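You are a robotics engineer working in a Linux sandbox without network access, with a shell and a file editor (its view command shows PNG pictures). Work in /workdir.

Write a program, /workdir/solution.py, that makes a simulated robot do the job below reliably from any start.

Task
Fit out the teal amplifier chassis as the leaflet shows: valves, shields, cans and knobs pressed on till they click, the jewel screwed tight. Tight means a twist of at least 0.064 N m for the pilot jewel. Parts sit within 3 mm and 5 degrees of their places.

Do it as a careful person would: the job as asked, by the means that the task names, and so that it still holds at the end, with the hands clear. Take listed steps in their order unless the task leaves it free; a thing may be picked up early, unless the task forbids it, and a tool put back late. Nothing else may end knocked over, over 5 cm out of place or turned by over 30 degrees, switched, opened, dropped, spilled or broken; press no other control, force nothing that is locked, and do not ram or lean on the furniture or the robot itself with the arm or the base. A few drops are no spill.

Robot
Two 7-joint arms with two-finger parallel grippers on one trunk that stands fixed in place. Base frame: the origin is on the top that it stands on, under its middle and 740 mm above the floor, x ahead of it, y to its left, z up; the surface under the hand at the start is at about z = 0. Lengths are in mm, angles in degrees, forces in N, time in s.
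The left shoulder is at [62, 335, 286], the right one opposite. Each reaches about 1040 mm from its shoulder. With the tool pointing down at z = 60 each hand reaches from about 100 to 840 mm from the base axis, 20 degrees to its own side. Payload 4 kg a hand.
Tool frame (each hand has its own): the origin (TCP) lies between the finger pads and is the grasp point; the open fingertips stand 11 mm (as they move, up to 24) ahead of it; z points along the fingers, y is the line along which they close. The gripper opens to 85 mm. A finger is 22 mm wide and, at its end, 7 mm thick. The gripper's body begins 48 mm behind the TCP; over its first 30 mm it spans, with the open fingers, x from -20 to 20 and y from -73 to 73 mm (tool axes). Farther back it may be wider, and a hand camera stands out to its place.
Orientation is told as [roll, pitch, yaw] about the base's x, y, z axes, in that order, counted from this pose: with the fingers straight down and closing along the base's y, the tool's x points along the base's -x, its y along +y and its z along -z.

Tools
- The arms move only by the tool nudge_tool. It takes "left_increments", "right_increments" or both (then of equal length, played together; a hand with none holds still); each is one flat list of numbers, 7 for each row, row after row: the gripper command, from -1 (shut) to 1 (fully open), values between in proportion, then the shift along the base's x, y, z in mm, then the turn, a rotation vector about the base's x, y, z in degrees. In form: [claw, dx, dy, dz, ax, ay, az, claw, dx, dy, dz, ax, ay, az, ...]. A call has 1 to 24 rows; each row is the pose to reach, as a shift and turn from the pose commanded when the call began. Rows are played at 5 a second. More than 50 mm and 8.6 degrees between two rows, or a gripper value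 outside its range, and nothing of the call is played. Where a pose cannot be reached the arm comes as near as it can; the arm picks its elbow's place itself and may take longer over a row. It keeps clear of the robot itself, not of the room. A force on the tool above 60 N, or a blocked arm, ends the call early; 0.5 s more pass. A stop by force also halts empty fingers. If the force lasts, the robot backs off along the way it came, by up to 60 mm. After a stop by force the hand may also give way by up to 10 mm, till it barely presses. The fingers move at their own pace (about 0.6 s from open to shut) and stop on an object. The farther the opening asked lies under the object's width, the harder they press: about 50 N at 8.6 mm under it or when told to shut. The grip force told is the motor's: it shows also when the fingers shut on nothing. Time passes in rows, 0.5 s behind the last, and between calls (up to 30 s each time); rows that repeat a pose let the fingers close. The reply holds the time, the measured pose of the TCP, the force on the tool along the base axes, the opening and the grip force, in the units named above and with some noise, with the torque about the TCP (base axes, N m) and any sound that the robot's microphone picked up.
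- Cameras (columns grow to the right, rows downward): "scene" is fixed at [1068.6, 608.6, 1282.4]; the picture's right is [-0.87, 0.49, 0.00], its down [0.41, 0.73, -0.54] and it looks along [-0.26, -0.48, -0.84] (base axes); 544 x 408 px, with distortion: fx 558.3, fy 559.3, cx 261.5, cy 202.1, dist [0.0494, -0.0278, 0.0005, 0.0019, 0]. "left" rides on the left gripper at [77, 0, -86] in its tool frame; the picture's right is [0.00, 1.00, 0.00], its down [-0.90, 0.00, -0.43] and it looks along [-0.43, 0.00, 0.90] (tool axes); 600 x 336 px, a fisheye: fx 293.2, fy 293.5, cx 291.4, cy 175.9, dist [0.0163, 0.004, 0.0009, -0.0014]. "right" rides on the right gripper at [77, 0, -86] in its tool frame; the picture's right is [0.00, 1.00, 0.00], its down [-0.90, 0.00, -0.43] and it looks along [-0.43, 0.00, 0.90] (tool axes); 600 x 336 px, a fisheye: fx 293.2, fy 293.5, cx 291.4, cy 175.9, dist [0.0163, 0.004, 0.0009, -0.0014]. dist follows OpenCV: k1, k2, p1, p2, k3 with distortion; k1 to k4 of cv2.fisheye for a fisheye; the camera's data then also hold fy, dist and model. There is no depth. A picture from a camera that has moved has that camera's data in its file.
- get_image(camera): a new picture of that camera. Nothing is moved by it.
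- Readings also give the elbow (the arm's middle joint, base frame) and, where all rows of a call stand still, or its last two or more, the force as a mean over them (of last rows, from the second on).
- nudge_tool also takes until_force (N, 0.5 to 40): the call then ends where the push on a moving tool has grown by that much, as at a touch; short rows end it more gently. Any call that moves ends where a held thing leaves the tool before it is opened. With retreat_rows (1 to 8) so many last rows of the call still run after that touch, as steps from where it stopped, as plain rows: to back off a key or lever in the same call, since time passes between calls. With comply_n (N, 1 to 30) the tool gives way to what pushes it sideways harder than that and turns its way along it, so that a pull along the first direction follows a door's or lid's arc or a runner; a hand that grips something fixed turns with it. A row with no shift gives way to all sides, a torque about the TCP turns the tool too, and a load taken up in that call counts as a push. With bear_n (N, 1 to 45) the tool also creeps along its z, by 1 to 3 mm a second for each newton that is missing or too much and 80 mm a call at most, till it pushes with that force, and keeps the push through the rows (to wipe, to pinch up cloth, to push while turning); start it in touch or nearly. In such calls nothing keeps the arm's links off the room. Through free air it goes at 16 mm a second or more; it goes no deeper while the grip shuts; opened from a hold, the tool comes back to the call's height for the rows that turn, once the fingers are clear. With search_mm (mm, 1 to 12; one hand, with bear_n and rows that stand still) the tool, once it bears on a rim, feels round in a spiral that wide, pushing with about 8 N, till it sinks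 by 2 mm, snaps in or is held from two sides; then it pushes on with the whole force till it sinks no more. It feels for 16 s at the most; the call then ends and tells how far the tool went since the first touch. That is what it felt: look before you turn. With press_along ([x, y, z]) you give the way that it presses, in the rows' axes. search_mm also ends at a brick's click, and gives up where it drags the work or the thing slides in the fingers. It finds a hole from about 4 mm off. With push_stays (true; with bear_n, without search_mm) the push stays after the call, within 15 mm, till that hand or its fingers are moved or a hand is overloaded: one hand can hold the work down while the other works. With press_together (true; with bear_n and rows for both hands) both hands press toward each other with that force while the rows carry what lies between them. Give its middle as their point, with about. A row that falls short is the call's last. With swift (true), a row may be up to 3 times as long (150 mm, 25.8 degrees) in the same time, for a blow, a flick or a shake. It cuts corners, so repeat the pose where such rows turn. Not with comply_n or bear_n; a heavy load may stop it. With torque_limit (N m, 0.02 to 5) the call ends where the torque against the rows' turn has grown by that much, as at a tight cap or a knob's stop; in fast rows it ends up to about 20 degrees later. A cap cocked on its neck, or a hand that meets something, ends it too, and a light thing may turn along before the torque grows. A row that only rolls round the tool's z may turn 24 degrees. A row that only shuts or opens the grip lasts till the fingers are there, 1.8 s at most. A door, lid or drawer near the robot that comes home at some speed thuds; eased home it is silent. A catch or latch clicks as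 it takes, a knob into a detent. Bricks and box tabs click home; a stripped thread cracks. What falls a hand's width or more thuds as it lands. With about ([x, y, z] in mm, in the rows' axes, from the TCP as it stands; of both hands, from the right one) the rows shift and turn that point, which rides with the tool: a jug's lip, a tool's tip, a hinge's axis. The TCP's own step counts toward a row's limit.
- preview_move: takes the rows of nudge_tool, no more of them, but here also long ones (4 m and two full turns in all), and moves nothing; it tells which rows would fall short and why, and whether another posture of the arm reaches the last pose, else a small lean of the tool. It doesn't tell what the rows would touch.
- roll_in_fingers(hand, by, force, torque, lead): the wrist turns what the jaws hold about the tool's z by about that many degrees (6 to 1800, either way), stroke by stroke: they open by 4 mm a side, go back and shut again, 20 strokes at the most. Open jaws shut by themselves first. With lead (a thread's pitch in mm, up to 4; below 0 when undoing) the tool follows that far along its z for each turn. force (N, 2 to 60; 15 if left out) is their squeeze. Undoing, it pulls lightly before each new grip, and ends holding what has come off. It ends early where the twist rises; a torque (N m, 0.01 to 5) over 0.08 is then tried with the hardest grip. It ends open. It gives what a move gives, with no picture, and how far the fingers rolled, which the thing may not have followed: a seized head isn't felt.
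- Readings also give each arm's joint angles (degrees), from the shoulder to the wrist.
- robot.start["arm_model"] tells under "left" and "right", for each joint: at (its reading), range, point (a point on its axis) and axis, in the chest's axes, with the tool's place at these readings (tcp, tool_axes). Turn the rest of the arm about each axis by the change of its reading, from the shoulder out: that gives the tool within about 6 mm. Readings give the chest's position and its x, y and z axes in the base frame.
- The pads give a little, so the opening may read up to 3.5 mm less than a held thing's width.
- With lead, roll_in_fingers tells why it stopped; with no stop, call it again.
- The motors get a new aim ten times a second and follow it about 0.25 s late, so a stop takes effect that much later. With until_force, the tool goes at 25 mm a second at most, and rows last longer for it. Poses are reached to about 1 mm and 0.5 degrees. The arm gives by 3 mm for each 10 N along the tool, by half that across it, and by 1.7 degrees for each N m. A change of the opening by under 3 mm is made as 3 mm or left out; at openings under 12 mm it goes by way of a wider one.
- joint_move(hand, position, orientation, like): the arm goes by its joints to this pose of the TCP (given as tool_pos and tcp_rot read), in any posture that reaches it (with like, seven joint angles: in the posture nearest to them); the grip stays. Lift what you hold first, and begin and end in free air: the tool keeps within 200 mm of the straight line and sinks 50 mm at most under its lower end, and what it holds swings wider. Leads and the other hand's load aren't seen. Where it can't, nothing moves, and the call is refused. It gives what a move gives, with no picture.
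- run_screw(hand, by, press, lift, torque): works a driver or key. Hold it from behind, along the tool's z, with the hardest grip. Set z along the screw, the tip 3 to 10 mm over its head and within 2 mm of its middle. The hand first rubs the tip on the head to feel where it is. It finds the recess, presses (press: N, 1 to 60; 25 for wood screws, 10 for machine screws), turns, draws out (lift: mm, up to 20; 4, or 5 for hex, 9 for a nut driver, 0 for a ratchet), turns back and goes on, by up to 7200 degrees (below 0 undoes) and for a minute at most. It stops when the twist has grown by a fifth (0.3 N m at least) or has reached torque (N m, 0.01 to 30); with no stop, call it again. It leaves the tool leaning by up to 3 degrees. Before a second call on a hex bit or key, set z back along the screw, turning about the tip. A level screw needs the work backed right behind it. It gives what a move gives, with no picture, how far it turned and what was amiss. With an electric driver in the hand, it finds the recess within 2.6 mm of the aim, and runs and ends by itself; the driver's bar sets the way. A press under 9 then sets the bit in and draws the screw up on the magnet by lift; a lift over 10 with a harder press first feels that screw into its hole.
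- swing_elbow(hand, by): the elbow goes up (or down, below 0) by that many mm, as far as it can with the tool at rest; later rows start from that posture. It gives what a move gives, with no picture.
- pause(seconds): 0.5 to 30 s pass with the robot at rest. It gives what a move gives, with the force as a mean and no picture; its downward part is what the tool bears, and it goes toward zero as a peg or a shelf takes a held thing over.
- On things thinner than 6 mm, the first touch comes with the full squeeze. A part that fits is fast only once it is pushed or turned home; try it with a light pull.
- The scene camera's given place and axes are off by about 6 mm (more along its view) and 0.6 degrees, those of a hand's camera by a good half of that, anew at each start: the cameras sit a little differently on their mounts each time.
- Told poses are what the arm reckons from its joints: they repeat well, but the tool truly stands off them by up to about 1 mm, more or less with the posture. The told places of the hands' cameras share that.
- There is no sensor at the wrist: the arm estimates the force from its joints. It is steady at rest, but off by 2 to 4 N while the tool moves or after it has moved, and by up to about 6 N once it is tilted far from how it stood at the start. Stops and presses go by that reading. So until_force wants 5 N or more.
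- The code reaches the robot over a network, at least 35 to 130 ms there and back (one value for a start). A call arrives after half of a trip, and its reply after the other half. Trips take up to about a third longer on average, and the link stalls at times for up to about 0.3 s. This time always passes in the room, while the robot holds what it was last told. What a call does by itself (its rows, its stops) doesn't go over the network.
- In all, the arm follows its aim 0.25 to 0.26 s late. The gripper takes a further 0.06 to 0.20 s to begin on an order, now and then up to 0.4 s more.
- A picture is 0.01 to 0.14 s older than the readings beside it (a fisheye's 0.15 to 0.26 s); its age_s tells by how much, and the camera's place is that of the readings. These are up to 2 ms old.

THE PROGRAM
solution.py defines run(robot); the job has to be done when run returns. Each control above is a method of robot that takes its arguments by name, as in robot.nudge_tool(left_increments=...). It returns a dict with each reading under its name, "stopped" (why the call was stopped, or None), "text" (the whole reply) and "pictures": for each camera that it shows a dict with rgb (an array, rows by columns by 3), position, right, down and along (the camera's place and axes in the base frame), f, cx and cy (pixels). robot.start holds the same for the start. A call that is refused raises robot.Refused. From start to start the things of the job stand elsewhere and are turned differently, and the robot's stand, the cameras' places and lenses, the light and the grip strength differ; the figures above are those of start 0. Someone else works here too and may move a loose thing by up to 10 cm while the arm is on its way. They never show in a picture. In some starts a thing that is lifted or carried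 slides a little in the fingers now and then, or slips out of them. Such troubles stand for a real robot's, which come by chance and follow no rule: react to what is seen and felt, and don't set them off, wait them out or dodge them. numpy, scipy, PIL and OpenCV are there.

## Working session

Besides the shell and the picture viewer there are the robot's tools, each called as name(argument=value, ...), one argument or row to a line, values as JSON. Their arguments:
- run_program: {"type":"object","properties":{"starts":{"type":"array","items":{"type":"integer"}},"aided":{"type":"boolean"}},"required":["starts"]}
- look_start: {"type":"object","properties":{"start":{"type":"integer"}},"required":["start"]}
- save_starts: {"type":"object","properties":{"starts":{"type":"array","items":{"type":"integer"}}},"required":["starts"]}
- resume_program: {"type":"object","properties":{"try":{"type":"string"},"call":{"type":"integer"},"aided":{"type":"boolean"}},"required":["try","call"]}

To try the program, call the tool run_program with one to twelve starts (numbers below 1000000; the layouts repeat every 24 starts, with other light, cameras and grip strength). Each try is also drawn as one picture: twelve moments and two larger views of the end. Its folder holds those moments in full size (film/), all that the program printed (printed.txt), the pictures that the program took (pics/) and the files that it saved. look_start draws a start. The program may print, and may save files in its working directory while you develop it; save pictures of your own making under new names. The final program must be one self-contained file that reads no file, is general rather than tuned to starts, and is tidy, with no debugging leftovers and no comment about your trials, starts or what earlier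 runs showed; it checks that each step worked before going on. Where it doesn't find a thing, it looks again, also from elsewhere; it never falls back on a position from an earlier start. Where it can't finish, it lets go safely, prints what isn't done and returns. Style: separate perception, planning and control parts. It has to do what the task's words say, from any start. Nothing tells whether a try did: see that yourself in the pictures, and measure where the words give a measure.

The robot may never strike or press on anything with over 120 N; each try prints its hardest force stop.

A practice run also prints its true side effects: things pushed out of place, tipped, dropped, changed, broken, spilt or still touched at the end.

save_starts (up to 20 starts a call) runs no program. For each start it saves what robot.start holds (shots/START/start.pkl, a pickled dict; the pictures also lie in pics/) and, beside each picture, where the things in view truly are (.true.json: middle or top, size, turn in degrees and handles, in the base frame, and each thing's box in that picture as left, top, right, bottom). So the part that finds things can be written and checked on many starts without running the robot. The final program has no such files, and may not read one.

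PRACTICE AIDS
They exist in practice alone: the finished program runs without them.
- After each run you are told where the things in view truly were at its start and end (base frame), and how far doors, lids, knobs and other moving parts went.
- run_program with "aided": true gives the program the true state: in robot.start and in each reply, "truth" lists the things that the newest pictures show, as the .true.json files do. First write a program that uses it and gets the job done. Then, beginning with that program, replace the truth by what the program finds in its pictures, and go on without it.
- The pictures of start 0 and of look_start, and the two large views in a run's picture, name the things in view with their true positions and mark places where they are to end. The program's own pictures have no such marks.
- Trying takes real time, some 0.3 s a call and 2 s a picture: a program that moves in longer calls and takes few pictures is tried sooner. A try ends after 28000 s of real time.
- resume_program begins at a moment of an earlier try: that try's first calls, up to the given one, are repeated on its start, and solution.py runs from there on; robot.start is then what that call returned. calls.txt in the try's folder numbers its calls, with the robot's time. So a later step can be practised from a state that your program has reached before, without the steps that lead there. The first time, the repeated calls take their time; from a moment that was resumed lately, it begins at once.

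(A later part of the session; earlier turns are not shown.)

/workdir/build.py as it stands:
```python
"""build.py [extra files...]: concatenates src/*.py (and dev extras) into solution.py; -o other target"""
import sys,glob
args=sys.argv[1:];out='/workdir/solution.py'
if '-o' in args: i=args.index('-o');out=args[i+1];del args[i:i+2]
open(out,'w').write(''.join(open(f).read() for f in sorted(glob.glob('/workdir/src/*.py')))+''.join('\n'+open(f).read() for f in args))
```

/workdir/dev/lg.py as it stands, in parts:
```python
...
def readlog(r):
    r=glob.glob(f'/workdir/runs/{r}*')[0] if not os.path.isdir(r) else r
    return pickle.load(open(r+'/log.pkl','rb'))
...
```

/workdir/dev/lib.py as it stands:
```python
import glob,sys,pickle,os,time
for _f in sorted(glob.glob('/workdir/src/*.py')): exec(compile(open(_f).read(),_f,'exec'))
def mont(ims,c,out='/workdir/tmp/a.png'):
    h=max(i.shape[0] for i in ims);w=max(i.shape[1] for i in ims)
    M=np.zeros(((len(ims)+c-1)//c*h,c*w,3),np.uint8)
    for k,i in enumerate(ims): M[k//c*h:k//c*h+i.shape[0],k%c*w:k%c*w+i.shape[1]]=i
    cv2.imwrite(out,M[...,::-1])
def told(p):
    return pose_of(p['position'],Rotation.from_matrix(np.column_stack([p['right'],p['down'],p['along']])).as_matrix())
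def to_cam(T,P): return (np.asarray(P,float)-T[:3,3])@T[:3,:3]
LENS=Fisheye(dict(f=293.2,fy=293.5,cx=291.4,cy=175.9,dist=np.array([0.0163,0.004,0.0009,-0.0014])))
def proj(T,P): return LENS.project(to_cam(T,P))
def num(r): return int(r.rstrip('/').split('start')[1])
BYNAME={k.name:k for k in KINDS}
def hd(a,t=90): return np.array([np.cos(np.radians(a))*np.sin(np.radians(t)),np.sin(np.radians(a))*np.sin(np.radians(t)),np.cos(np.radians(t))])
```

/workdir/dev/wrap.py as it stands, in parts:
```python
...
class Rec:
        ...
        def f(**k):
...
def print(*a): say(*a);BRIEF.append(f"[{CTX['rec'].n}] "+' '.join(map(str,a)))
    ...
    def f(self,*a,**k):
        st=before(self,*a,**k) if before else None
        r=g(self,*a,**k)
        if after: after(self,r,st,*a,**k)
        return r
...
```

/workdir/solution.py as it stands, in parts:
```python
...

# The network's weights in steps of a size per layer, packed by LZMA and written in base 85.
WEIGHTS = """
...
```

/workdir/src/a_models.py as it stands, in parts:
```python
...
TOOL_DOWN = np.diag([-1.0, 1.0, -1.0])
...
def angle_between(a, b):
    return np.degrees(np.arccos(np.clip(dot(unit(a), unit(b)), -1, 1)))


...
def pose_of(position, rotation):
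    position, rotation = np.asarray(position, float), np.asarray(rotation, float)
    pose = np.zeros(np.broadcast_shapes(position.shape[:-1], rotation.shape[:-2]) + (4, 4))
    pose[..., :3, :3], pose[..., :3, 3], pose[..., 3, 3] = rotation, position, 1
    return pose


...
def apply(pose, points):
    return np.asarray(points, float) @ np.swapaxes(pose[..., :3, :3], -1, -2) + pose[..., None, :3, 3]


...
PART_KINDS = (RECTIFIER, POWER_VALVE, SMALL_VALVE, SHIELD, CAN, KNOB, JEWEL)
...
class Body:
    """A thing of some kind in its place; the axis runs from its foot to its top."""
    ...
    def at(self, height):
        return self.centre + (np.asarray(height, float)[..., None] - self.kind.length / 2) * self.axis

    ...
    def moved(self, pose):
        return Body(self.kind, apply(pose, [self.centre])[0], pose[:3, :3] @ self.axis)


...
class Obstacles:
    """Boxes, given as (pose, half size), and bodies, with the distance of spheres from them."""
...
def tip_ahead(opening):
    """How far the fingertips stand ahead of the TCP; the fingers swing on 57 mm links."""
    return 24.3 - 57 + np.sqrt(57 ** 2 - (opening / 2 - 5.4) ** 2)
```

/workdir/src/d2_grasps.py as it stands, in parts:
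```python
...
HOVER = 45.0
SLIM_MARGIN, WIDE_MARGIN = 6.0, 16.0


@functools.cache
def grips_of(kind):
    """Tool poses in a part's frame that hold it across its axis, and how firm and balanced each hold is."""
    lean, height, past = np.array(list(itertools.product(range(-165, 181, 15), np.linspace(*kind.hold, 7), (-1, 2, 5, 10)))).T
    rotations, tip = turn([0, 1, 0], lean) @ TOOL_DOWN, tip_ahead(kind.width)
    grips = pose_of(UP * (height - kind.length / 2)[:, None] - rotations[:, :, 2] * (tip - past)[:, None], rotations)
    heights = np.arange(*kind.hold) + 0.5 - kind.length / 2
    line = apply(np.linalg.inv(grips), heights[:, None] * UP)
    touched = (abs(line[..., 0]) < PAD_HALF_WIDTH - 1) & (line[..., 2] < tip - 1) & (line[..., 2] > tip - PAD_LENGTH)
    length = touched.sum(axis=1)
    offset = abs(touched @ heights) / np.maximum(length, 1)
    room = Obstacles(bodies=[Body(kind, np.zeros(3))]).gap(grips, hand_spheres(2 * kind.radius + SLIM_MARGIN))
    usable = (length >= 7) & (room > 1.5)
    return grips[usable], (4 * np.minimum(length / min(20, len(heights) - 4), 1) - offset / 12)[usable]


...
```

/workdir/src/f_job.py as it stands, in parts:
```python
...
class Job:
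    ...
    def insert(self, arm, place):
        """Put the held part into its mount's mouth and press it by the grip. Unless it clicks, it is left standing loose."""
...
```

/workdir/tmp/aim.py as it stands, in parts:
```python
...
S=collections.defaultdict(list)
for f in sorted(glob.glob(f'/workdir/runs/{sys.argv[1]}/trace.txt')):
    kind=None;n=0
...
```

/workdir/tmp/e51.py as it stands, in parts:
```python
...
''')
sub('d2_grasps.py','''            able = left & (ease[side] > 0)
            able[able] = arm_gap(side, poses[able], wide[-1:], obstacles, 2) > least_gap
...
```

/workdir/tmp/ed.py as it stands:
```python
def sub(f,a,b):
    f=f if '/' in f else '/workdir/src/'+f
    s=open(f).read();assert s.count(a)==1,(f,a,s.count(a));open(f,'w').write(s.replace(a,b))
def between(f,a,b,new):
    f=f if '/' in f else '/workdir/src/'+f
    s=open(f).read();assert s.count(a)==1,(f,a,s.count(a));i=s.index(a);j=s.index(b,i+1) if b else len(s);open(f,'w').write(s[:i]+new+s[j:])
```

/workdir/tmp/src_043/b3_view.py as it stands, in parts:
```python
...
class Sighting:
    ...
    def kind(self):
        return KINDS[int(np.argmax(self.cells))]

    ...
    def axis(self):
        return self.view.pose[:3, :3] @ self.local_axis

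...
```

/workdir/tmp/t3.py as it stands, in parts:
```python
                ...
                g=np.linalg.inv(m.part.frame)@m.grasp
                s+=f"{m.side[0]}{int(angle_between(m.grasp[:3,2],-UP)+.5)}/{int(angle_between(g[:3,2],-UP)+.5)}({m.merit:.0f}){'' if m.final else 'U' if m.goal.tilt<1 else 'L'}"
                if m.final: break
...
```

```bash
cd /workdir/dev; python3 - <<'EOF'
from lg import *
D=readlog('/workdir/runs/046_start122');L=D['log']
for e in L:
    if 512<=e['n']<=528 or 600<=e['n']<=622 or 655<=e['n']<=664:
        T=[t for t in e['r'].get('truth',[]) if t['name']=='small valve' and np.hypot(t['centre'][0]-564,t['centre'][1]-80)<55]
        r=e['r'];s=e['side'];f=lambda k:np.round(r.get(s+k,0),1).tolist()
        print(e['n'],e['stack'].split('>')[-1],e['name'][:5],f('_tool_pos'),f('_tcp_rot'),f('_force'),f('_width'),[(t['centre'],t['tilt']) for t in T])
EOF
```

```text
512 check_held get_i 0 0 0 0 [([564.0, 81.0, 186.0], 0)]
513 travel nudge [569.9, 99.0, 104.2] [-0.4, -60.0, -104.6] [-3.3, -0.5, 0.6] 20.0 [([565.0, 82.0, 109.0], 0)]
514 check_held get_i 0 0 0 0 [([565.0, 82.0, 109.0], 0)]
515 dab nudge [569.3, 98.0, 93.0] [0.4, -60.3, -105.4] [-1.6, -1.6, -0.8] 20.0 [([564.0, 80.0, 98.0], 0)]
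516 dab nudge [568.6, 98.0, 89.1] [0.4, -60.3, -105.4] [-2.7, -0.9, -0.1] 20.0 [([564.0, 80.0, 94.0], 0)]
517 dab nudge [568.2, 97.7, 87.3] [0.5, -60.5, -105.7] [-5.1, -0.3, 4.3] 20.0 [([563.0, 80.0, 92.0], 0)]
518 dab nudge [568.5, 97.8, 86.4] [0.6, -60.7, -105.9] [-6.9, 0.7, 9.8] 20.0 [([563.0, 81.0, 91.0], 1)]
519 dab nudge [568.5, 97.9, 86.2] [0.9, -60.9, -106.2] [-7.7, 1.5, 13.8] 20.0 [([563.0, 81.0, 91.0], 1)]
520 dab nudge [568.5, 97.9, 86.1] [1.1, -61.1, -106.4] [-8.7, 2.1, 17.4] 20.0 [([563.0, 81.0, 91.0], 1)]
521 dab nudge [568.4, 98.0, 86.0] [1.5, -61.3, -106.7] [-7.8, 2.8, 23.4] 20.0 [([563.0, 81.0, 91.0], 1)]
522 dab nudge [568.3, 98.1, 85.9] [1.8, -61.5, -107.0] [-7.0, 2.2, 26.4] 20.0 [([563.0, 81.0, 91.0], 2)]
523 dab nudge [568.3, 98.2, 85.9] [1.9, -61.6, -107.0] [-7.7, 2.7, 29.8] 20.0 [([563.0, 81.0, 91.0], 2)]
524 dab nudge [568.2, 98.3, 85.9] [2.3, -61.7, -107.3] [-4.1, -0.6, 0.7] 20.0 [([563.0, 81.0, 91.0], 2)]
525 lift nudge [568.3, 97.9, 93.2] [1.9, -61.6, -107.0] [-1.9, -0.9, -1.2] 20.0 [([563.0, 81.0, 98.0], 2)]
526 dab nudge [573.1, 97.2, 94.0] [0.1, -60.3, -105.4] [-3.1, -0.4, -0.7] 20.0 [([568.0, 80.0, 98.0], 0)]
527 dab nudge [574.0, 96.6, 89.0] [0.0, -60.3, -105.3] [-2.7, -0.8, 0.1] 20.0 [([569.0, 79.0, 94.0], 0)]
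528 dab nudge [574.4, 96.6, 87.8] [0.4, -60.6, -105.6] [-2.6, -0.7, 5.2] 20.0 [([569.0, 79.0, 93.0], 0)]
600 dab nudge [562.1, 99.4, 89.6] [0.0, -60.3, -89.7] [-3.1, -0.3, -0.4] 20.0 [([562.0, 81.0, 94.0], 0)]
601 dab nudge [561.8, 99.2, 87.8] [0.1, -60.5, -89.9] [-2.8, 0.0, 3.3] 20.0 [([562.0, 81.0, 93.0], 0)]
602 dab nudge [563.4, 98.5, 86.2] [1.1, -60.5, -90.6] [-2.0, -1.0, 8.6] 20.0 [([563.0, 80.0, 91.0], 0)]
603 dab nudge [563.4, 98.6, 86.1] [1.1, -60.7, -90.7] [-3.0, 0.1, 12.7] 20.0 [([563.0, 80.0, 91.0], 1)]
604 dab nudge [563.4, 98.6, 86.0] [1.1, -60.8, -90.7] [-3.9, 0.7, 16.2] 20.0 [([563.0, 80.0, 91.0], 1)]
605 dab nudge [563.5, 98.7, 85.8] [1.1, -61.2, -90.8] [-5.4, 2.1, 22.9] 20.0 [([563.0, 80.0, 91.0], 1)]
606 dab nudge [563.5, 98.8, 85.8] [1.1, -61.3, -90.9] [-6.0, 2.8, 26.4] 20.0 [([563.0, 81.0, 91.0], 1)]
607 dab nudge [563.5, 98.8, 86.5] [1.1, -61.3, -90.9] [-3.6, 0.1, 1.8] 20.0 [([563.0, 81.0, 92.0], 1)]
608 insert nudge [563.5, 98.9, 85.9] [1.3, -61.7, -91.2] [-4.8, 1.5, 7.8] 20.0 [([563.0, 81.0, 91.0], 1)]
609 insert nudge [563.5, 99.0, 85.7] [1.3, -62.0, -91.3] [-6.3, 3.0, 15.2] 20.0 [([563.0, 81.0, 91.0], 2)]
610 insert nudge [563.6, 99.2, 85.9] [1.5, -62.4, -91.5] [-5.9, 3.3, 21.8] 20.0 [([563.0, 81.0, 91.0], 2)]
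611 insert nudge [563.6, 99.3, 85.7] [1.5, -62.7, -91.6] [-7.3, 4.5, 28.8] 20.0 [([563.0, 81.0, 91.0], 2)]
612 insert nudge [563.6, 99.5, 85.5] [1.8, -63.0, -91.9] [-7.4, 4.6, 35.3] 20.0 [([563.0, 81.0, 91.0], 3)]
613 insert nudge [563.0, 99.5, 85.3] [3.5, -63.3, -93.5] [-8.0, 5.8, 40.9] 20.0 [([563.0, 81.0, 91.0], 3)]
614 insert nudge [563.0, 99.6, 85.2] [3.7, -63.5, -93.6] [-6.9, 4.5, 43.8] 20.0 [([563.0, 82.0, 91.0], 4)]
615 insert nudge [562.8, 99.7, 85.3] [4.2, -63.6, -94.0] [-3.8, 0.6, 1.5] 20.0 [([563.0, 82.0, 91.0], 4)]
616 let_go nudge [563.1, 100.2, 85.5] [3.3, -63.3, -93.2] [-3.4, 0.7, -0.4] 31.7 [([572.0, 122.0, 67.0], 89)]
617 let_go nudge [562.8, 100.3, 130.6] [3.3, -63.3, -93.2] [-3.6, -0.5, -0.7] 31.7 [([572.0, 121.0, 67.0], 89)]
618 travel nudge [480.4, 559.9, 310.0] [0.1, -0.2, 179.9] [-2.2, 1.2, -0.6] 31.7 [([572.0, 121.0, 67.0], 89)]
619 travel nudge [551.6, -20.7, 180.1] [-0.1, -0.1, -28.2] [-0.5, -0.2, -0.1] 85.3 [([572.0, 121.0, 67.0], 89)]
620 travel nudge [565.7, 79.3, 154.8] [0.1, 0.3, -0.3] [-0.1, -0.1, -0.9] 85.3 [([572.0, 121.0, 67.0], 89)]
621 come_over get_i 0 0 0 0 [([572.0, 121.0, 67.0], 89)]
622 come_over nudge [563.8, 81.0, 154.9] [-0.3, -0.1, -0.3] [0.7, -0.3, 0.3] 85.3 [([572.0, 121.0, 67.0], 89)]
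655 check_held get_i 0 0 0 0 [([564.0, 81.0, 107.0], 1)]
656 dab nudge [569.5, 99.5, 99.7] [-0.1, -60.2, -104.7] [-2.5, -0.1, 0.4] 20.0 [([564.0, 81.0, 95.0], 2)]
657 dab nudge [569.4, 99.5, 96.9] [0.0, -60.3, -104.8] [-4.2, 0.6, 3.2] 20.0 [([564.0, 81.0, 92.0], 2)]
658 dab nudge [569.5, 99.5, 96.1] [0.2, -60.5, -105.0] [-5.0, 1.5, 7.0] 20.0 [([564.0, 81.0, 91.0], 2)]
659 dab nudge [569.6, 99.8, 94.7] [0.3, -60.7, -105.2] [-6.1, 2.0, 10.0] 20.0 [([564.0, 81.0, 90.0], 2)]
660 dab nudge [569.6, 99.8, 94.2] [0.3, -60.8, -105.3] [-6.7, 2.7, 12.9] 20.0 [([564.0, 81.0, 89.0], 2)]
661 dab nudge [569.5, 99.8, 93.3] [0.4, -61.0, -105.4] [-7.5, 3.2, 15.2] 20.0 [([564.0, 81.0, 89.0], 2)]
662 dab nudge [569.0, 99.4, 90.2] [0.7, -60.8, -105.6] [-6.3, 1.9, 16.5] 20.0 [([564.0, 80.0, 86.0], 1)]
663 dab nudge [569.1, 99.4, 90.2] [0.6, -60.8, -105.5] [-3.2, 0.0, 0.3] 20.0 [([564.0, 80.0, 86.0], 1)]
664 let_go nudge [569.0, 99.4, 90.1] [0.6, -60.8, -105.5] [-3.1, -0.1, -0.2] 31.7 [([564.0, 80.0, 86.0], 1)]
```

```bash
cd /workdir; for r in runs/04[236]_*; do grep -H -B1 -A3 FASTEN $r/trace.txt | grep -v refit | awk '/FASTEN/{k=$0} {print}' | sed 's#runs/##;s#/trace.txt##' | grep -v -E 'jewel|rolls|PICK|^--' ; done | grep -B1 -A1 FASTEN | cut -c1-210 | grep -v '^--' | head -n 90
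```

```text
042_start85-[686 t1420]   pushes 7 [-72.8,-3.9,67.9]@14/3 [-71.4,-4.4,67.8]@17/5 [-72.3,-3.3,67.9]@15/4 [-73.4,-4.8,68.0]@14/4 [-70.7,-2.8,58.0]@17/4 [-70.8,-2.6,57.8]@28/4 [-71.0,-2.2,57.7]@43/5
042_start85:[687 t1422]   FASTEN capacitor can (-72, -4) top 117
042_start85-[700 t1443]   pushes 1 141.3@40/8S
042_start88-[154 t308]   pushes 6 [-55.9,64.3,66.0]@16/6 [-56.2,64.4,65.3]@28/6 [-61.5,67.4,70.2]@14/5 [-56.1,64.4,65.9]@15/6 [-56.4,64.5,65.1]@26/6 [-56.7,64.6,64.4]@1/3
042_start88:[155 t309]   FASTEN rectifier valve (-56, 66) top 137
042_start88-[166 t328]   pushes 1 156.0@18/2S
043_start100-[573 t1181]   pushes 3 [0.1,2.6,64.6]@10/2 spiral[-1.3,2.9,58.0] [2.1,5.3,48.8]@30/2
043_start100:[575 t1184]   FASTEN valve shield (0, 2) top 119
043_start100-[590 t1209]   pushes 1 142.7@38/9S
043_start100-[696 t1384]   pushes 3 [-140.8,-2.9,60.8]@15/4 [-142.2,-5.1,56.9]@29/6 [-142.2,-4.5,56.2]@44/8
043_start100:[697 t1386]   FASTEN capacitor can (-140, -4) top 117
043_start100-[710 t1412]   pushes 1 141.1@27/7S
043_start101-[440 t862]   pushes 5 [124.9,3.5,64.0]@15/4 [126.2,2.3,67.5]@15/3 [124.8,3.6,63.9]@15/5 [124.7,3.3,61.7]@18/5S [124.6,3.3,61.7]@1/0S
043_start101:[441 t864]   FASTEN small valve (124, 2) top 113
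043_start101-[460 t897]   pushes 1 133.5@52/7
043_start101-[495 t963]   pushes 3 [-0.0,2.1,63.4]@10/4 spiral[0.2,3.8,56.2] [0.9,4.9,48.7]@30/3
043_start101:[496 t965]   FASTEN valve shield (0, 2) top 119
043_start101-[512 t993]   pushes 1 142.3@39/9S
043_start91-[795 t1594]   pushes 3 [-71.8,-3.5,61.1]@15/5 [-71.8,-3.3,60.4]@28/4 [-72.2,-2.3,60.5]@43/6
043_start91:[796 t1595]   FASTEN capacitor can (-72, -4) top 117
043_start91-[812 t1621]   pushes 1 144.9@3/3
043_start91-[813 t1623]   RECOVER []
043_start91:[815 t1626]   FASTEN capacitor can (-72, -4) top 117
043_start91-[829 t1647]   pushes 1 144.7@2/2
043_start92-[499 t907]   pushes 2 [61.1,2.5,57.9]@12/3 [61.3,1.9,56.5]@26/7S
043_start92:[500 t909]   FASTEN valve shield (0, 2) top 119
043_start92-[514 t933]   pushes 1 143.1@39/8S
043_start92:[516 t936]   FASTEN valve shield (62, 2) top 119
043_start92-[533 t966]   pushes 1 142.9@54/6
043_start97-[412 t875]   pushes 3 [61.9,2.0,65.1]@12/4 spiral[61.1,2.1,58.2] [59.9,2.4,49.5]@32/4
043_start97:[413 t877]   FASTEN valve shield (62, 2) top 119
043_start97-[424 t895]   pushes 1 142.2@33/6S
043_start98-[669 t1357]   pushes 4 [-139.9,-4.6,72.9]@16/5 [-139.6,-4.4,63.8]@15/5 [-139.9,-4.0,62.6]@21/7S [-140.0,-3.9,62.6]@5/1S
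043_start98:[670 t1358]   FASTEN capacitor can (-140, -4) top 117
043_start98-[685 t1386]   pushes 1 143.3@1/3
043_start98-[1017 t2249]   survey 17 13
043_start98:[1017 t2249]   FASTEN control knob (12, -62) top 80
043_start98-[1034 t2283]   pushes 1 100.5@54/6
043_start98-[1141 t2488]   pushes 2 [135.3,-61.9,65.2]@11/3 [135.9,-61.0,63.4]@42/9
043_start98:[1142 t2489]   FASTEN control knob (136, -62) top 80
043_start98-[1148 t2499]   pushes 1 90.3@1/1
043_start98-[1150 t2501]   RECOVER []
043_start98:[1152 t2504]   FASTEN control knob (136, -62) top 80
043_start98-[1157 t2514]   pushes 1 93.9@4/1
046_start102-[533 t1091]   pushes 3 [-140.1,-4.4,61.6]@17/5 [-140.0,-4.5,61.5]@28/6 [-139.8,-4.6,61.5]@44/5
046_start102:[534 t1092]   FASTEN capacitor can (-140, -4) top 117
046_start102-[546 t1115]   pushes 1 141.1@24/6S
046_start103-[519 t1034]   pushes 3 [62.9,1.3,63.9]@11/4 spiral[64.1,2.0,57.2] [62.4,1.1,47.5]@30/3
046_start103:[520 t1036]   FASTEN valve shield (62, 2) top 119
046_start103-[532 t1058]   pushes 1 141.9@33/9S
046_start103-[597 t1198]   pushes 3 [123.5,2.0,65.0]@9/1 spiral[124.4,3.4,58.6] [124.7,0.4,49.1]@29/3
046_start103:[598 t1200]   FASTEN valve shield (124, 2) top 119
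046_start103-[610 t1220]   pushes 1 141.9@36/10S
046_start103-[785 t1541]   pushes 4 [-71.5,-3.7,69.0]@15/3 [-71.5,-1.8,59.7]@14/4 [-71.5,-1.9,59.7]@28/5 [-71.5,-2.1,59.6]@43/7
046_start103:[786 t1543]   FASTEN capacitor can (-72, -4) top 117
046_start103-[797 t1559]   pushes 1 141.0@31/8S
046_start109-[596 t1290]   pushes 3 [-73.0,-3.8,59.8]@16/3 [-73.0,-3.7,59.7]@29/6 [-73.0,-3.6,59.5]@42/6
046_start109:[597 t1291]   FASTEN capacitor can (-72, -4) top 117
046_start109-[608 t1307]   pushes 1 141.4@34/8S
046_start115-[445 t887]   pushes 3 [123.4,1.8,63.0]@11/3 spiral[123.8,2.2,56.8] [122.6,2.1,50.4]@30/2
046_start115:[446 t888]   FASTEN valve shield (124, 2) top 119
046_start115-[459 t912]   pushes 1 142.2@32/6S
046_start122-[616 t1246]   pushes 7 [121.7,3.9,63.8]@14/3 [124.4,4.7,63.7]@14/2 [120.4,0.7,63.9]@18/4 [122.4,-1.1,63.7]@15/3 [125.5,2.4,61.9]@16/2 [125.5,2.4,61.9]@26/4 [125.7,2.5,62.1]@44/6
046_start122:[617 t1247]   FASTEN small valve (124, 2) top 113
046_start122-[624 t1266]   pushes 1 123.7@-0/2
046_start122-[625 t1267]   RECOVER []
046_start122:[627 t1270]   FASTEN small valve (124, 2) top 113
046_start122-[632 t1280]   pushes 1 123.1@-1/1
046_start122-[701 t1424]   pushes 3 [-0.4,2.1,66.7]@9/4 spiral[0.3,2.4,60.4] [-0.8,4.8,49.8]@28/4
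046_start122:[702 t1425]   FASTEN valve shield (0, 2) top 119
046_start122-[714 t1445]   pushes 1 143.9@34/7S
046_start124-[563 t1078]   pushes 3 [-70.2,-4.1,60.5]@16/5 [-70.2,-4.0,60.4]@28/6 [-71.4,-6.1,58.7]@43/6
046_start124:[564 t1080]   FASTEN capacitor can (-72, -4) top 117
046_start124-[575 t1097]   pushes 1 141.1@28/7S
```

```bash
cd /workdir; awk -F'[][ ]' '($2>=390 && $2<=720)' runs/046_start104/trace.txt | grep -v -E 'refit|held' | cut -c1-200; echo; awk -F'[][ ]' '($2>=600 && $2<=720)' runs/046_start108/trace.txt | grep -v -E 'refit|held' | cut -c1-200; grep chassis runs/046_*/trace.txt | cut -c1-100
```

```text
[393 t877] PICK left valve shield [677.0, 312.0, 25.0] err [0.7, -0.0, 0.5] tilt 90/90 sure 1.2 lean 0 grip 90 merit 5.8 -> ('LIE', [746.0, 265.0, 26.0])
[402 t902] valve shield: the part slipped out
[402 t902]   RECOVER [('right', None, 'heard: snap')]
[461 t1020]   survey 17 7
[470 t1054] PICK left valve shield [678.0, 313.0, 25.0] err [0.1, 0.7, 0.5] tilt 90/90 sure 2.1 lean 0 grip 90 merit 6.4 -> ('LIE', [746.0, 265.0, 26.0])
[491 t1117] PICK left valve shield [750.0, 266.0, 25.0] err [0.8, 0.4, 0.5] tilt 90/90 sure 2.7 lean 60 grip 30 merit 9.9 -> SEAT
[516 t1167]   pushes 3 [61.8,1.6,63.5]@10/3 spiral[64.0,0.9,57.0] [63.1,1.8,55.5]@24/6S
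[525 t1196] PICK right valve shield [675.0, -211.0, 25.0] err [1.2, 0.2, 0.5] tilt 90/90 sure 2.3 lean 0 grip 90 merit 4.2 -> ('LIE', [701.0, -260.0, 26.0])
[531 t1216] valve shield: the fingers missed the part
[531 t1216]   RECOVER [('left', None, 'heard: snap')]
[540 t1240] PICK right valve shield [678.0, -208.0, 25.0] err [1.3, -0.1, 0.5] tilt 90/90 sure 2.6 lean 0 grip 90 merit 4.4 -> ('LIE', [701.0, -260.0, 26.0])
[549 t1268] valve shield: the part slipped out
[549 t1268]   RECOVER [('left', None, 'heard: snap')]
[612 t1413]   survey 18 8
[641 t1489] valve shield: no part is at hand
[641 t1489]   RECOVER [('left', None, 'heard: snap')]
[650 t1515] PICK right valve shield [666.0, -256.0, 25.0] err [1.1, -0.2, 0.5] tilt 90/90 sure 2.0 lean 0 grip 90 merit 6.6 -> ('LIE', [701.0, -260.0, 26.0])
[669 t1564] PICK right valve shield [703.0, -260.0, 25.0] err [1.2, -0.4, 0.5] tilt 90/90 sure 1.6 lean 45 grip 45 merit 8.8 -> SEAT
[699 t1624]   pushes 3 [124.5,1.2,64.4]@11/2 spiral[125.3,3.3,58.0] [126.7,1.9,54.1]@32/6S
[709 t1647] PICK right capacitor can [554.0, -208.0, 28.0] err [0.6, -0.4, -0.3] tilt 90/91 sure 3.6 lean 0 grip 90 merit 7.2 -> ('LIE', [701.0, -260.0, 28.0])

[601 t1214]   pushes 4 [-71.5,-3.8,68.1]@16/5 [-71.8,-3.9,59.3]@15/3 [-71.7,-4.1,59.2]@30/7 [-71.6,-3.7,58.3]@34/7S
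[664 t1353]   survey 16 11
[671 t1369] pilot jewel: no part is at hand
[671 t1369]   RECOVER [('left', None, 'heard: snap'), ('right', None, 'heard: snap')]
[679 t1386] PICK right pilot jewel [714.0, -461.0, 11.0]  sure 1.1 lean 0 grip 90 merit 0.9 -> ('LIE', [636.0, -385.0, 24.0])
[698 t1422] PICK right pilot jewel [637.0, -386.0, 23.0]  sure 2.6 lean 11 grip 45 merit 6.7 -> ('UP', [636.0, -295.0, 23.0])
[720 t1464] PICK right pilot jewel [635.0, -303.0, 23.0]  sure 3.5 lean 0 grip 0 merit 12.8 -> SEAT
runs/046_start102/trace.txt:[93 t201] chassis [615.0, 10.5] 90.0 48 16
runs/046_start103/trace.txt:[92 t194] chassis [615.7, 59.7] 90.1 48 16
runs/046_start104/trace.txt:[90 t199] chassis [615.8, 9.6] 90.0 48 16
runs/046_start105/trace.txt:[87 t190] chassis [695.0, 21.7] 1.5 49 16
runs/046_start106/trace.txt:[91 t198] chassis [593.4, 17.9] -0.7 52 16
runs/046_start107/trace.txt:[91 t198] chassis [615.9, 10.1] 90.0 48 16
runs/046_start108/trace.txt:[95 t202] chassis [565.5, -40.6] 90.0 54 16
runs/046_start109/trace.txt:[91 t197] chassis [532.9, -16.7] -99.2 54 16
runs/046_start115/trace.txt:[89 t188] chassis [644.5, 25.2] 175.0 53 16
runs/046_start116/trace.txt:[99 t210] chassis [534.0, -62.2] -96.2 50 16
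runs/046_start122/trace.txt:[92 t197] chassis [687.7, 79.3] 178.3 49 16
runs/046_start124/trace.txt:[92 t196] chassis [596.2, 1.3] -64.9 51 16
```

```bash
cd /workdir/dev; python3 - <<'EOF'
from lg import *
D=readlog('/workdir/runs/046_start104');L=D['log']
for e in L:
    if 396<=e['n']<=402 or 527<=e['n']<=531 or 543<=e['n']<=549 or 653<=e['n']<=659:
        r=e['r'];s=e['side'];f=lambda k:np.round(r.get(s+k,0),1).tolist()
        if e['name']=='get_image': continue
        p=np.array(f('_tool_pos'))
        T=[t for t in r.get('truth',[]) if t['name']=='valve shield' and np.hypot(*(t['centre']-p)[:2])<70]
        print(e['n'],e['stack'].split('>')[-1],f('_tool_pos'),f('_tcp_rot'),f('_force'),f('_width'),f('_gripper_force'),[(t['centre'],t['tilt']) for t in T],r['stopped'] and r['stopped'][:70])
EOF
```

```text
396 travel [676.0, 312.0, 92.3] [0.3, 0.2, -179.8] [-0.4, 0.3, -0.2] 49.7 0.2 [([676.0, 312.0, 25.0], 90)] None
398 pick [676.5, 311.7, 45.9] [-0.1, 0.0, -179.8] [-0.1, -0.2, 1.2] 49.7 0.1 [([676.0, 312.0, 25.0], 90)] None
399 pick [676.9, 312.6, 47.8] [-0.2, 0.1, -179.7] [-0.5, 1.1, 3.2] 26.0 55.3 [([676.0, 312.0, 25.0], 90)] None
400 pick [677.8, 311.9, 95.6] [-0.1, 0.2, -179.8] [0.0, 0.1, -0.4] 0.0 43.8 [([678.0, 312.0, 25.0], 90)] stopped in row 4 (left hand): the held thing left the tool; the comman
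401 travel [740.9, 261.8, 71.7] [15.0, 0.2, -60.2] [0.2, -0.5, 1.4] 0.0 43.4 [] None
402 travel [741.0, 261.8, 71.9] [15.0, 0.2, -60.2] [0.3, -1.1, 0.8] 0.0 43.5 [] None
527 travel [672.1, -210.9, 94.5] [0.7, 2.5, 178.8] [-0.2, 0.2, 0.1] 35.6 0.1 [([674.0, -211.0, 25.0], 90)] None
528 travel [675.4, -210.7, 92.4] [-0.3, 0.0, 165.7] [1.0, -0.5, -0.5] 35.6 0.0 [([674.0, -211.0, 25.0], 90)] None
530 pick [675.0, -210.9, 47.2] [0.2, -0.2, 165.2] [-0.6, -0.4, 0.0] 35.6 0.0 [([674.0, -211.0, 25.0], 90)] None
531 pick [679.3, -208.5, 60.9] [-0.4, 0.5, 165.3] [-0.9, 0.7, 16.5] 0.0 45.2 [([677.0, -208.0, 25.0], 90)] None
543 travel [678.5, -209.7, 92.6] [-0.2, 0.4, 164.9] [0.9, 1.0, 0.0] 32.8 0.1 [([677.0, -208.0, 25.0], 90)] None
545 pick [678.2, -208.9, 47.2] [0.1, -0.3, 164.8] [0.0, -0.2, 0.1] 32.8 0.0 [([677.0, -208.0, 25.0], 90)] None
546 pick [678.1, -209.4, 50.5] [0.1, -0.3, 164.9] [-2.6, 0.5, 3.8] 24.1 56.4 [([677.0, -209.0, 25.0], 90)] None
547 pick [678.4, -209.7, 86.2] [0.1, -0.3, 164.9] [0.0, 0.1, 0.3] 0.0 44.9 [([666.0, -252.0, 25.0], 90)] stopped in row 3 (right hand): the held thing left the tool; the comma
548 travel [701.2, -259.9, 75.7] [-0.1, -0.3, 60.1] [0.2, 0.8, -0.3] 0.0 45.2 [([665.0, -256.0, 25.0], 90)] None
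549 travel [701.5, -260.0, 76.0] [-0.1, -0.3, 60.1] [-0.5, 0.3, -0.6] 0.0 44.9 [([665.0, -256.0, 25.0], 90)] None
653 travel [666.3, -255.8, 90.3] [0.1, -0.1, 165.3] [-0.5, -0.5, -0.4] 49.1 0.1 [([665.0, -256.0, 25.0], 90)] None
655 pick [666.1, -256.6, 43.7] [-0.2, 0.4, 164.8] [0.4, -1.0, 0.3] 49.1 0.1 [([665.0, -256.0, 25.0], 90)] None
656 pick [666.1, -256.6, 43.7] [-0.2, 0.4, 164.8] [0.3, -1.1, 0.3] 26.8 55.4 [([665.0, -256.0, 25.0], 90)] None
657 pick [666.4, -256.5, 110.2] [-0.2, 0.4, 164.8] [0.3, 0.7, 0.5] 26.8 55.9 [([666.0, -256.0, 91.0], 90)] None
658 travel [701.5, -260.2, 68.5] [0.2, 0.0, 60.0] [-0.2, -0.6, 0.4] 26.8 56.0 [([702.0, -259.0, 49.0], 90)] None
```

```bash
cd /workdir/dev; cat > ../tmp/gd.py <<'EOF'
"""grip depths at picks, and outcomes"""
import sys;sys.path.insert(0,'/workdir/dev')
from lg import *
import re
def tool(r,s): return pose_of(r[s+'_tool_pos'],Rotation.from_euler('xyz',r[s+'_tcp_rot'],degrees=True).as_matrix()@TOOL_DOWN)
O=[]
for run in sorted(sum((glob.glob(f'/workdir/runs/{g}_*') for g in sys.argv[1:]),[])):
    try: L=readlog(run)['log']
    except Exception: continue
    ev=[(int(m[1]),m[2]) for m in re.finditer(r'^\[(\d+) t\d+\] [a-z ]+: (the .*)$',open(run+'/trace.txt').read(),re.M)]
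    picks=[int(m[1]) for m in re.finditer(r'^\[(\d+) t\d+\] PICK',open(run+'/trace.txt').read(),re.M)]+[9999]
    for i,e in enumerate(L):
        if e['name']=='get_image' and e['stack'].endswith('pick') and i+3<len(L) and L[i+2]['stack'].endswith('pick') and L[i+2]['name']=='nudge_tool':
            s=e['side'];k=L[i+2]['k'][s+'_increments']
            if k[0]>-.99: continue
            T0,T1=tool(L[i+1]['r'],s),tool(L[i+2]['r'],s)
            tcp=apply(T0,[(0,0,15)])[0];b=min([Body(BYNAME[q[0]],q[1],q[2]) for q in e['loose']],key=lambda b:np.linalg.norm(b.at(np.linspace(0,b.kind.length,9))-tcp,axis=1).min())
            loc=b.moved(np.linalg.inv(T0));tip=tip_ahead(b.kind.width)
            if b.kind not in PART_KINDS or abs(loc.axis[1])>.7: continue
            line=loc.at(np.arange(*b.kind.hold)+.5);on=(abs(line[:,0])<11)&(line[:,2]>tip-37)
            d=tip-line[on,2];nxt=min(p for p in picks if p>e['n'])
            out=[w for n,w in ev if e['n']<n<=nxt and re.search('slip|slid|missed',w)]
            O.append(dict(run=num(run),n=e['n'],k=b.kind.name,ang=angle_between(loc.axis,[0,0,-1]),dmax=d.max() if len(d) else -9,n3=int((d>3).sum()),rise=(T0[:3,3]-T1[:3,3])@T0[:3,2],w=L[i+2]['r'][s+'_width'],out=out[0] if out else '',tilt=b.tilt,dn=([n for n,w in ev if n>e['n']]+[0])[0]-e['n']))
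pickle.dump(O,open('/workdir/tmp/gd.pkl','wb'))
print(len(O))
for lo,hi in((-9,1.5),(1.5,3),(3,4.5),(4.5,7),(7,12),(12,99)):
    Q=[o for o in O if lo<=o['dmax']<hi];print(lo,hi,len(Q),'bad',sum(bool(o['out']) for o in Q),'rise>1',sum(o['rise']>1 for o in Q),dict(collections.Counter(o['k'][-6:] for o in Q)))
for o in O:
    if o['out'] or o['rise']>1.5: print(o['run'],o['n'],o['k'],f"ang {o['ang']:.0f} dmax {o['dmax']:.1f} n3 {o['n3']} rise {o['rise']:.1f} w {o['w']}",o['out'],o['dn'] if o['out'] else '')
EOF
python3 ../tmp/gd.py 033 042 043 046
```

```text
998
-9 1.5 3 bad 0 rise>1 0 {'shield': 1, ' valve': 2}
1.5 3 91 bad 6 rise>1 11 {' valve': 39, 'or can': 18, 'shield': 28, 'l knob': 6}
3 4.5 9 bad 2 rise>1 1 {'or can': 3, 'shield': 2, 'l knob': 1, ' valve': 3}
4.5 7 106 bad 4 rise>1 4 {' valve': 43, 'l knob': 8, 'shield': 28, 'or can': 15, ' jewel': 12}
7 12 396 bad 10 rise>1 10 {' valve': 162, 'shield': 86, 'or can': 57, 'l knob': 52, ' jewel': 39}
12 99 393 bad 8 rise>1 28 {' valve': 128, 'shield': 64, 'or can': 53, 'l knob': 147, ' jewel': 1}
74 171 power valve ang 105 dmax 7.5 n3 18 rise -0.0 w 35.1 the part slipped out 6
74 894 capacitor can ang 90 dmax 5.3 n3 22 rise 0.3 w 30.8 the part slipped out 4
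74 1017 pilot jewel ang 30 dmax 7.0 n3 5 rise 0.6 w 21.1 the part slipped out 4
75 479 valve shield ang 90 dmax 2.4 n3 0 rise 1.4 w 25.5 the part slipped out 4
75 698 capacitor can ang 60 dmax 10.8 n3 16 rise 0.0 w 30.4 the part slipped out 6
76 672 valve shield ang 60 dmax 6.1 n3 7 rise 0.5 w 25.6 the part slipped out 4
77 684 valve shield ang 90 dmax 1.7 n3 0 rise 6.4 w 22.0 the part slipped out 4
78 190 power valve ang 0 dmax 36.8 n3 34 rise 1.8 w 35.5  
82 412 valve shield ang 45 dmax 9.7 n3 10 rise 1.7 w 25.5  
83 217 power valve ang 0 dmax 36.3 n3 34 rise 2.3 w 36.0  
86 107 power valve ang 0 dmax 36.4 n3 34 rise 2.2 w 35.6  
87 593 capacitor can ang 60 dmax 11.9 n3 18 rise 0.3 w 30.8 the part slipped out 5
87 613 capacitor can ang 45 dmax 12.5 n3 14 rise 0.1 w 30.8 the part slipped out 4
87 1089 control knob ang 0 dmax 16.0 n3 14 rise 0.2 w 22.4 the part has slid in the fingers 6
89 282 power valve ang 0 dmax 36.2 n3 34 rise 0.3 w 35.6 the part has slid in the fingers 10
100 144 power valve ang 60 dmax 5.5 n3 6 rise 0.2 w 36.1 the part slipped out 5
100 309 small valve ang 60 dmax 7.7 n3 10 rise -0.2 w 0.0 the fingers missed the part 2
101 528 valve shield ang 90 dmax 1.8 n3 0 rise 0.8 w 25.7 the part slipped out 5
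101 911 capacitor can ang 15 dmax 32.8 n3 31 rise 0.5 w 30.4 the part has slid in the fingers 6
91 681 capacitor can ang 30 dmax 20.8 n3 21 rise -0.2 w 30.8 the part slipped out 6
93 108 rectifier valve ang 60 dmax 11.0 n3 17 rise 0.4 w 32.0 the part slipped out 4
93 514 valve shield ang 90 dmax 1.9 n3 0 rise 0.3 w 25.9 the part slipped out 4
93 757 pilot jewel ang 0 dmax 11.9 n3 9 rise 1.1 w 22.4 the part slipped out 4
94 355 valve shield ang 45 dmax 10.0 n3 10 rise 0.1 w 26.9 the part has slid in the fingers 6
94 768 control knob ang 45 dmax 11.7 n3 13 rise 2.2 w 22.7  
95 154 power valve ang 0 dmax 36.6 n3 34 rise 1.7 w 35.6  
95 493 valve shield ang 0 dmax 36.9 n3 34 rise 1.9 w 26.4  
95 582 capacitor can ang 60 dmax 4.4 n3 3 rise -0.3 w 30.8 the part slipped out 8
96 595 capacitor can ang 60 dmax 11.1 n3 17 rise -0.4 w 30.4 the part slipped out 6
98 1556 control knob ang 15 dmax 7.1 n3 5 rise 0.4 w 30.3 the fingers missed the part 2
102 192 power valve ang 0 dmax 36.6 n3 34 rise 1.6 w 36.0  
103 222 power valve ang 0 dmax 36.1 n3 34 rise 2.0 w 35.6  
103 675 capacitor can ang 0 dmax 36.7 n3 34 rise 0.2 w 30.8 the part slipped out 4
104 397 valve shield ang 90 dmax 3.3 n3 22 rise 1.9 w 26.0 the part slipped out 5
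104 529 valve shield ang 90 dmax 2.1 n3 0 rise 13.7 w 0.0 the fingers missed the part 2
104 544 valve shield ang 90 dmax 2.1 n3 0 rise 3.3 w 24.1 the part slipped out 5
106 454 capacitor can ang 60 dmax 12.2 n3 19 rise 1.2 w 30.3 the part has slid in the fingers 7
107 323 small valve ang 90 dmax 2.8 n3 0 rise 1.6 w 20.0  
108 822 control knob ang 15 dmax 13.6 n3 12 rise 1.6 w 22.6  
116 628 pilot jewel ang 0 dmax 11.7 n3 9 rise 0.0 w 21.5 the part has slid in the fingers 7
122 161 power valve ang 45 dmax 21.2 n3 26 rise 0.3 w 35.6 the part slipped out 4
```

```bash
cd /workdir; cd tmp; python3 t3.py 8 2 4 12 | cut -c1-420; cd ..; python3 - <<'EOF'
import sys;sys.path.insert(0,'tmp')
from ed import *
sub('d2_grasps.py','''how firm and balanced each hold is."""''','''how firm, deep and balanced each hold is."""''')
sub('d2_grasps.py','''    room = Obstacles(bodies=[Body(kind, np.zeros(3))])''','''    shallowness = np.maximum(SAFE_DEPTH - np.max(touched * (tip - line[..., 2]), axis=1), 0)
    room = Obstacles(bodies=[Body(kind, np.zeros(3))])''')
sub('d2_grasps.py','''- offset / 12)[usable]''','''- offset / 12 - shallowness)[usable]''')
sub('d2_grasps.py','''SLIM_MARGIN, WIDE_MARGIN = 6.0, 16.0
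''','''SLIM_MARGIN, WIDE_MARGIN = 6.0, 16.0
SAFE_DEPTH = 6.0
''')
sub('/workdir/tmp/t3.py',"({m.merit:.0f})","d{tip_ahead(m.part.kind.width)-(np.linalg.inv(g)[2,3]-np.linalg.inv(g)[0,3]*np.linalg.inv(g)[2,2]/(np.linalg.inv(g)[0,2]+1e-9) if abs(g[2,2])<.6 else -75):.0f}({m.merit:.0f})")
EOF
cd tmp; python3 t3.py 8 2 4 12 | cut -c1-520
```

```text
[536, 498, 558, 548, 553, 504, 480]
8 42 rec:r3/90(6)Lr30/60(9) pow:l0/0(13) pow:r34/60(6) sma:l1/90(3)Lr30/60(7) sma:l0/90(4)Ll45/45(8) sma:l0/90(4)Ll45/45(8) val:l45/45(5) val:l0/90(5)Ll60/30(9) val:r0/90(4)Lr60/30(8) cap:r1/90(7)Lr30/60(11) cap:r41/60(3)Ur0/0(13) pil:r15/15(12) con:l15/15(12) con:l15/15(12) con:r15/15(11) con:r19/15(9)Ur15/15(12)
2 36 rec:r34/60(3) pow:l46/45(11) pow:r1/90(7)Ll30/60(11) sma:l30/60(8) sma:l30/60(7) sma:l0/90(1)Ll15/75(5)Ll30/60(9) val:l30/60(8) val:l15/105(6)Ll30/60(10) val:r15/90(5)Ll30/60(11) cap:l34/60(6) cap:r14/105(5)Lr45/45(9) pil:l30/30(10) con:l15/15(13) con:l0/0(13) con:r15/15(13) con:r48/45(4)Ur15/15(13)
4 37 rec:r34/60(7) pow:l0/0(12) pow:r15/90(6)Lr30/60(9) sma:l30/60(9) sma:l41/60(6)Ul15/15(13) sma:l0/90(5)Ll30/60(9) val:l30/60(11) val:l33/60(4) val:r30/60(7) cap:r61/30(7) cap:r1/90(4)Ll45/45(8) pil:r0/0(11) con:r15/15(13) con:l0/0(12) con:r12/45(8)Ur0/0(13) con:l64/105(3)Ll30/60(7)Ul15/15(13)
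12 31 rec:r31/60(8) pow:l0/0(13) pow:l46/45(8) sma:l60/30(9) sma:l0/90(5)Ll45/45(9) sma:r29/60(3)Ul15/15(13) val:r30/60(9) val:l15/75(6)Ll60/30(10) val:r15/105(5)Lr60/30(9) cap:r1/90(7)Lr30/60(11) cap:r46/60(7)Ur0/0(13) pil:r0/90(1)Lr0/90(2)Lr30/60(5)Ur0/0(13) con:r0/0(13) con:l15/15(13) con:l0/0(13) con:r11/0(9)Ur15/15(13)
[536, 498, 558, 548, 553, 504, 480]
8 48 rec:r18/75d5(6)Lr30/60d5(9) pow:l0/0d98(13) pow:r34/60d2(6) sma:l16/75d2(2)Ll30/60d2(6)Ul15/15d99(11) sma:l0/90d5(4)Ll45/45d99(8) sma:l0/90d5(4)Ll45/45d99(8) val:l45/45d99(5) val:r0/90d5(5)Lr60/30d99(8) val:l0/90d5(4)Ll60/30d99(10) cap:r14/105d10(7)Lr30/60d5(11) cap:r41/60d2(3)Ur0/0d98(13) pil:r15/15d99(12) con:l15/15d99(12) con:l15/15d99(12) con:r15/15d99(11) con:r19/15d99(9)Ur15/15d99(12)
2 37 rec:l16/75d5(7)Ll30/60d5(11) pow:l46/45d98(11) pow:r14/105d5(7)Ll30/60d5(11) sma:l30/60d2(8) sma:l30/60d2(7) sma:l0/90d7(1)Ll15/75d5(5)Ll30/60d2(9) val:l30/60d2(8) val:r30/120d2(5)Ll30/60d5(11) val:l15/105d2(4)Ll30/60d5(10) cap:l34/60d2(6) cap:r14/105d5(5)Lr45/45d98(9) pil:l30/30d99(10) con:l15/15d99(13) con:l0/0d99(13) con:r15/15d99(13) con:r48/45d99(4)Ur15/15d99(13)
4 36 rec:r34/60d2(7) pow:l0/0d98(12) pow:r15/90d5(5)Lr30/60d5(9) sma:l30/60d2(9) sma:l41/60d2(6)Ul15/15d99(13) sma:l15/75d5(5)Ll30/60d2(9) val:l30/60d5(11) val:l15/90d5(6)Ll30/60d5(11) val:r30/60d2(7) cap:r61/30d98(7) cap:r14/105d5(4)Ll45/45d98(8) pil:r0/0d99(11) con:r15/15d99(13) con:l0/0d99(12) con:r12/45d99(8)Ur0/0d99(13) con:l64/105d5(3)Ll30/60d5(7)Ul15/15d99(13)
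12 31 rec:r31/60d5(8) pow:l0/0d98(13) pow:l46/45d98(8) sma:l60/30d99(9) sma:l0/90d5(5)Ll45/45d99(9) sma:r29/60d5(3)Ul15/15d99(13) val:r30/60d5(9) val:l15/75d5(6)Ll60/30d99(10) val:r15/105d5(5)Lr60/30d99(9) cap:r20/105d5(7)Lr30/60d5(11) cap:r46/60d5(7)Ur0/0d98(13) pil:r0/90d5(1)Lr15/105d5(0)Lr30/60d5(4)Ur0/0d99(13) con:r0/0d99(13) con:l15/15d99(13) con:l0/0d99(13) con:r11/0d99(9)Ur15/15d99(13)
```

```bash
cd /workdir; python3 - <<'EOF'
import sys;sys.path.insert(0,'tmp')
from ed import *
sub('d2_grasps.py','''- offset / 12 - shallowness)[usable]''','''- offset / 12 - 1.5 * shallowness)[usable]''')
sub('d2_grasps.py','''SAFE_DEPTH = 6.0''','''SAFE_DEPTH = 5.0''')
EOF
cd tmp; (python3 t3.py 0 1 3 5 6 7 8 9 10 11 12 13 > o1.txt & python3 t3.py 2 4 14 15 16 17 18 19 20 21 22 23 > o2.txt; wait); cat o1.txt o2.txt | grep -o -E '[a-z]{3}:[^ ]*' | grep -E 'FAIL|/90d2|/75d2|/105d2|\(-' | tr '\n' ' '; cat o1.txt o2.txt | grep -o -E '\)[LU]' | wc -l
```

```text
val:r15/105d2(2)Lr30/60d5(6)Ur15/15d99(12) val:l15/90d2(2)Ll30/60d5(11) val:l13/105d2(3)Ll60/30d99(9) sma:l16/75d2(2)Ll30/60d2(6)Ul15/15d99(11) val:l15/105d2(5)Ll30/60d5(10) sma:l15/75d2(3)Ll60/30d99(7) sma:l15/75d2(2)Ll30/60d2(9) val:l15/90d2(2)Ll60/30d99(9) cap:r14/105d2(5)Lr60/30d98(10) 173
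```

```bash
cd /workdir; python3 build.py; python3 - <<'EOF'
import ast,re,collections
s=open('solution.py').read();code=s[:s.index("# The network's weights in steps")]
L=code.split('\n');print(len(L),'lines; >120:',sum(len(l)>120 for l in L),'>130:',sum(len(l)>130 for l in L),max(map(len,L)),len(s))
t=ast.parse(s);names=collections.Counter(re.findall(r'[A-Za-z_]\w*',code))
defs=[n.name for n in ast.walk(t) if isinstance(n,(ast.FunctionDef,ast.ClassDef))]+[n.id for n in ast.walk(t) if isinstance(n,ast.Name) and isinstance(n.ctx,ast.Store)]+[n.attr for n in ast.walk(t) if isinstance(n,ast.Attribute) and isinstance(n.ctx,ast.Store)]+[a.arg for n in ast.walk(t) if isinstance(n,ast.arguments) for a in n.args]
print('once',sorted({d for d in defs if names[d]<2}))
for f in ast.walk(t):
    if isinstance(f,ast.FunctionDef):
        loads={n.id for n in ast.walk(f) if isinstance(n,ast.Name) and isinstance(n.ctx,ast.Load)}
        st={n.id for n in ast.walk(f) if isinstance(n,ast.Name) and isinstance(n.ctx,ast.Store)}|{a.arg for a in f.args.args}
        if st-loads-{'_','self'}: print(f.name,st-loads-{'_','self'})
print([ (i+1,len(l)) for i,l in enumerate(L) if len(l)>130])
EOF
grep -n '#' solution.py | grep -v '=====' | head -n 40 | cut -c1-150 | grep -v '^[0-9]*:[^ #]'
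```

```text
1984 lines; >120: 65 >130: 5 136 181655
once ['WEIGHTS', 'run']
[(412, 132), (987, 131), (991, 131), (1015, 136), (1249, 131)]
21:# Models
208:# Boxes of the chassis in its own frame, as (middle, half size): the deck and two transformers.
241:# The board in its own frame: half its size and the rings that it carries.
246:# A test lead's cable lies flat on the table, but rises toward each plug within a box of this half size.
261:# Perception
309:# The network is a small U-net. A layer adds to its input ("same"), halves the picture ("down") or
310:# doubles it ("up"), and has so many filters, each of which is used in four quarter turns.
843:# Planning
1319:# Control
1538:# The job
1557:    # Getting about and looking
1666:    # Handling parts
1743:    # Fitting parts
1877:    # Setbacks
1911:    # The leaflet's steps
1984:# The network's weights in steps of a size per layer, packed by LZMA and written in base 85.
```

```bash
cd /workdir; for n in 412 987 991 1015 1249; do sed -n ${n}p solution.py; done
```

```text
        chances, to_middle, axes = segment(cv2.resize(rgb, size, interpolation=cv2.INTER_AREA if scale < 0.9 else cv2.INTER_LINEAR))
            corners.insert(1, within_reach(side, pose_of(middle[:3, 3], turn(UP, split_turn(middle[:3, :3])[1]) @ TOOL_DOWN), 640))
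        gaps, wanted = arm_gap(side, path, spheres, obstacles), np.minimum((needed + np.maximum(away - 40, 0) / 8).min(axis=1), 12)
    azimuth, slant, yaw, stretch = np.array(list(itertools.product(range(0, 360, 20), (8, 22, 36, 48), range(0, 360, 30), (1, 1.25)))).T
        return [Body(part.kind, spot + UP * lift, part.axis) for spot in self.free_spots(part, near, part.kind.length / 2 + 10, 5)]
```

```bash
cd /workdir; cp -r src tmp/src_046; grep -n 'np.array(list(itertools.product' src/[a-f]*.py | cut -c1-190
```

```text
src/b1_camera.py:42:        corners = np.array(list(itertools.product((-1, 1), repeat=3)))
src/b5_bench.py:17:    shares = np.array(list(itertools.product([0], *[(-1.12, -0.92, -0.4, 0, 0.4, 0.92, 1.12)] * 2)))
src/b5_bench.py:20:    trials = np.array(list(itertools.product(range(150, 850, 40), range(-400, 401, 50), range(-80, 81, 10))), float)
src/b5_bench.py:27:        trials = trials[np.argmax(votes)] + np.array(list(itertools.product(range(-3, 4), repeat=3))) * [step, step, step / 4]
src/b5_bench.py:33:    columns = np.array(list(itertools.product(range(60, 1000, 10), range(-700, 700, 10))), np.float32)
src/d1_routes.py:86:    azimuth, slant, yaw, stretch = np.array(list(itertools.product(range(0, 360, 20), (8, 22, 36, 48), range(0, 360, 30), (1, 1.25)))).T
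src/d2_grasps.py:12:    lean, height, past = np.array(list(itertools.product(range(-165, 181, 15), np.linspace(*kind.hold, 7), (-1, 2, 5, 10)))).T
src/d2_grasps.py:28:    flip, past, beside = np.array(list(itertools.product((-90, 90), (3, 5, 8), (-7, -4, 0, 4, 7)))).T
src/d2_grasps.py:129:    OFFSETS = np.array(list(itertools.product(np.arange(-6, 6.1, 0.25), repeat=2)))
```

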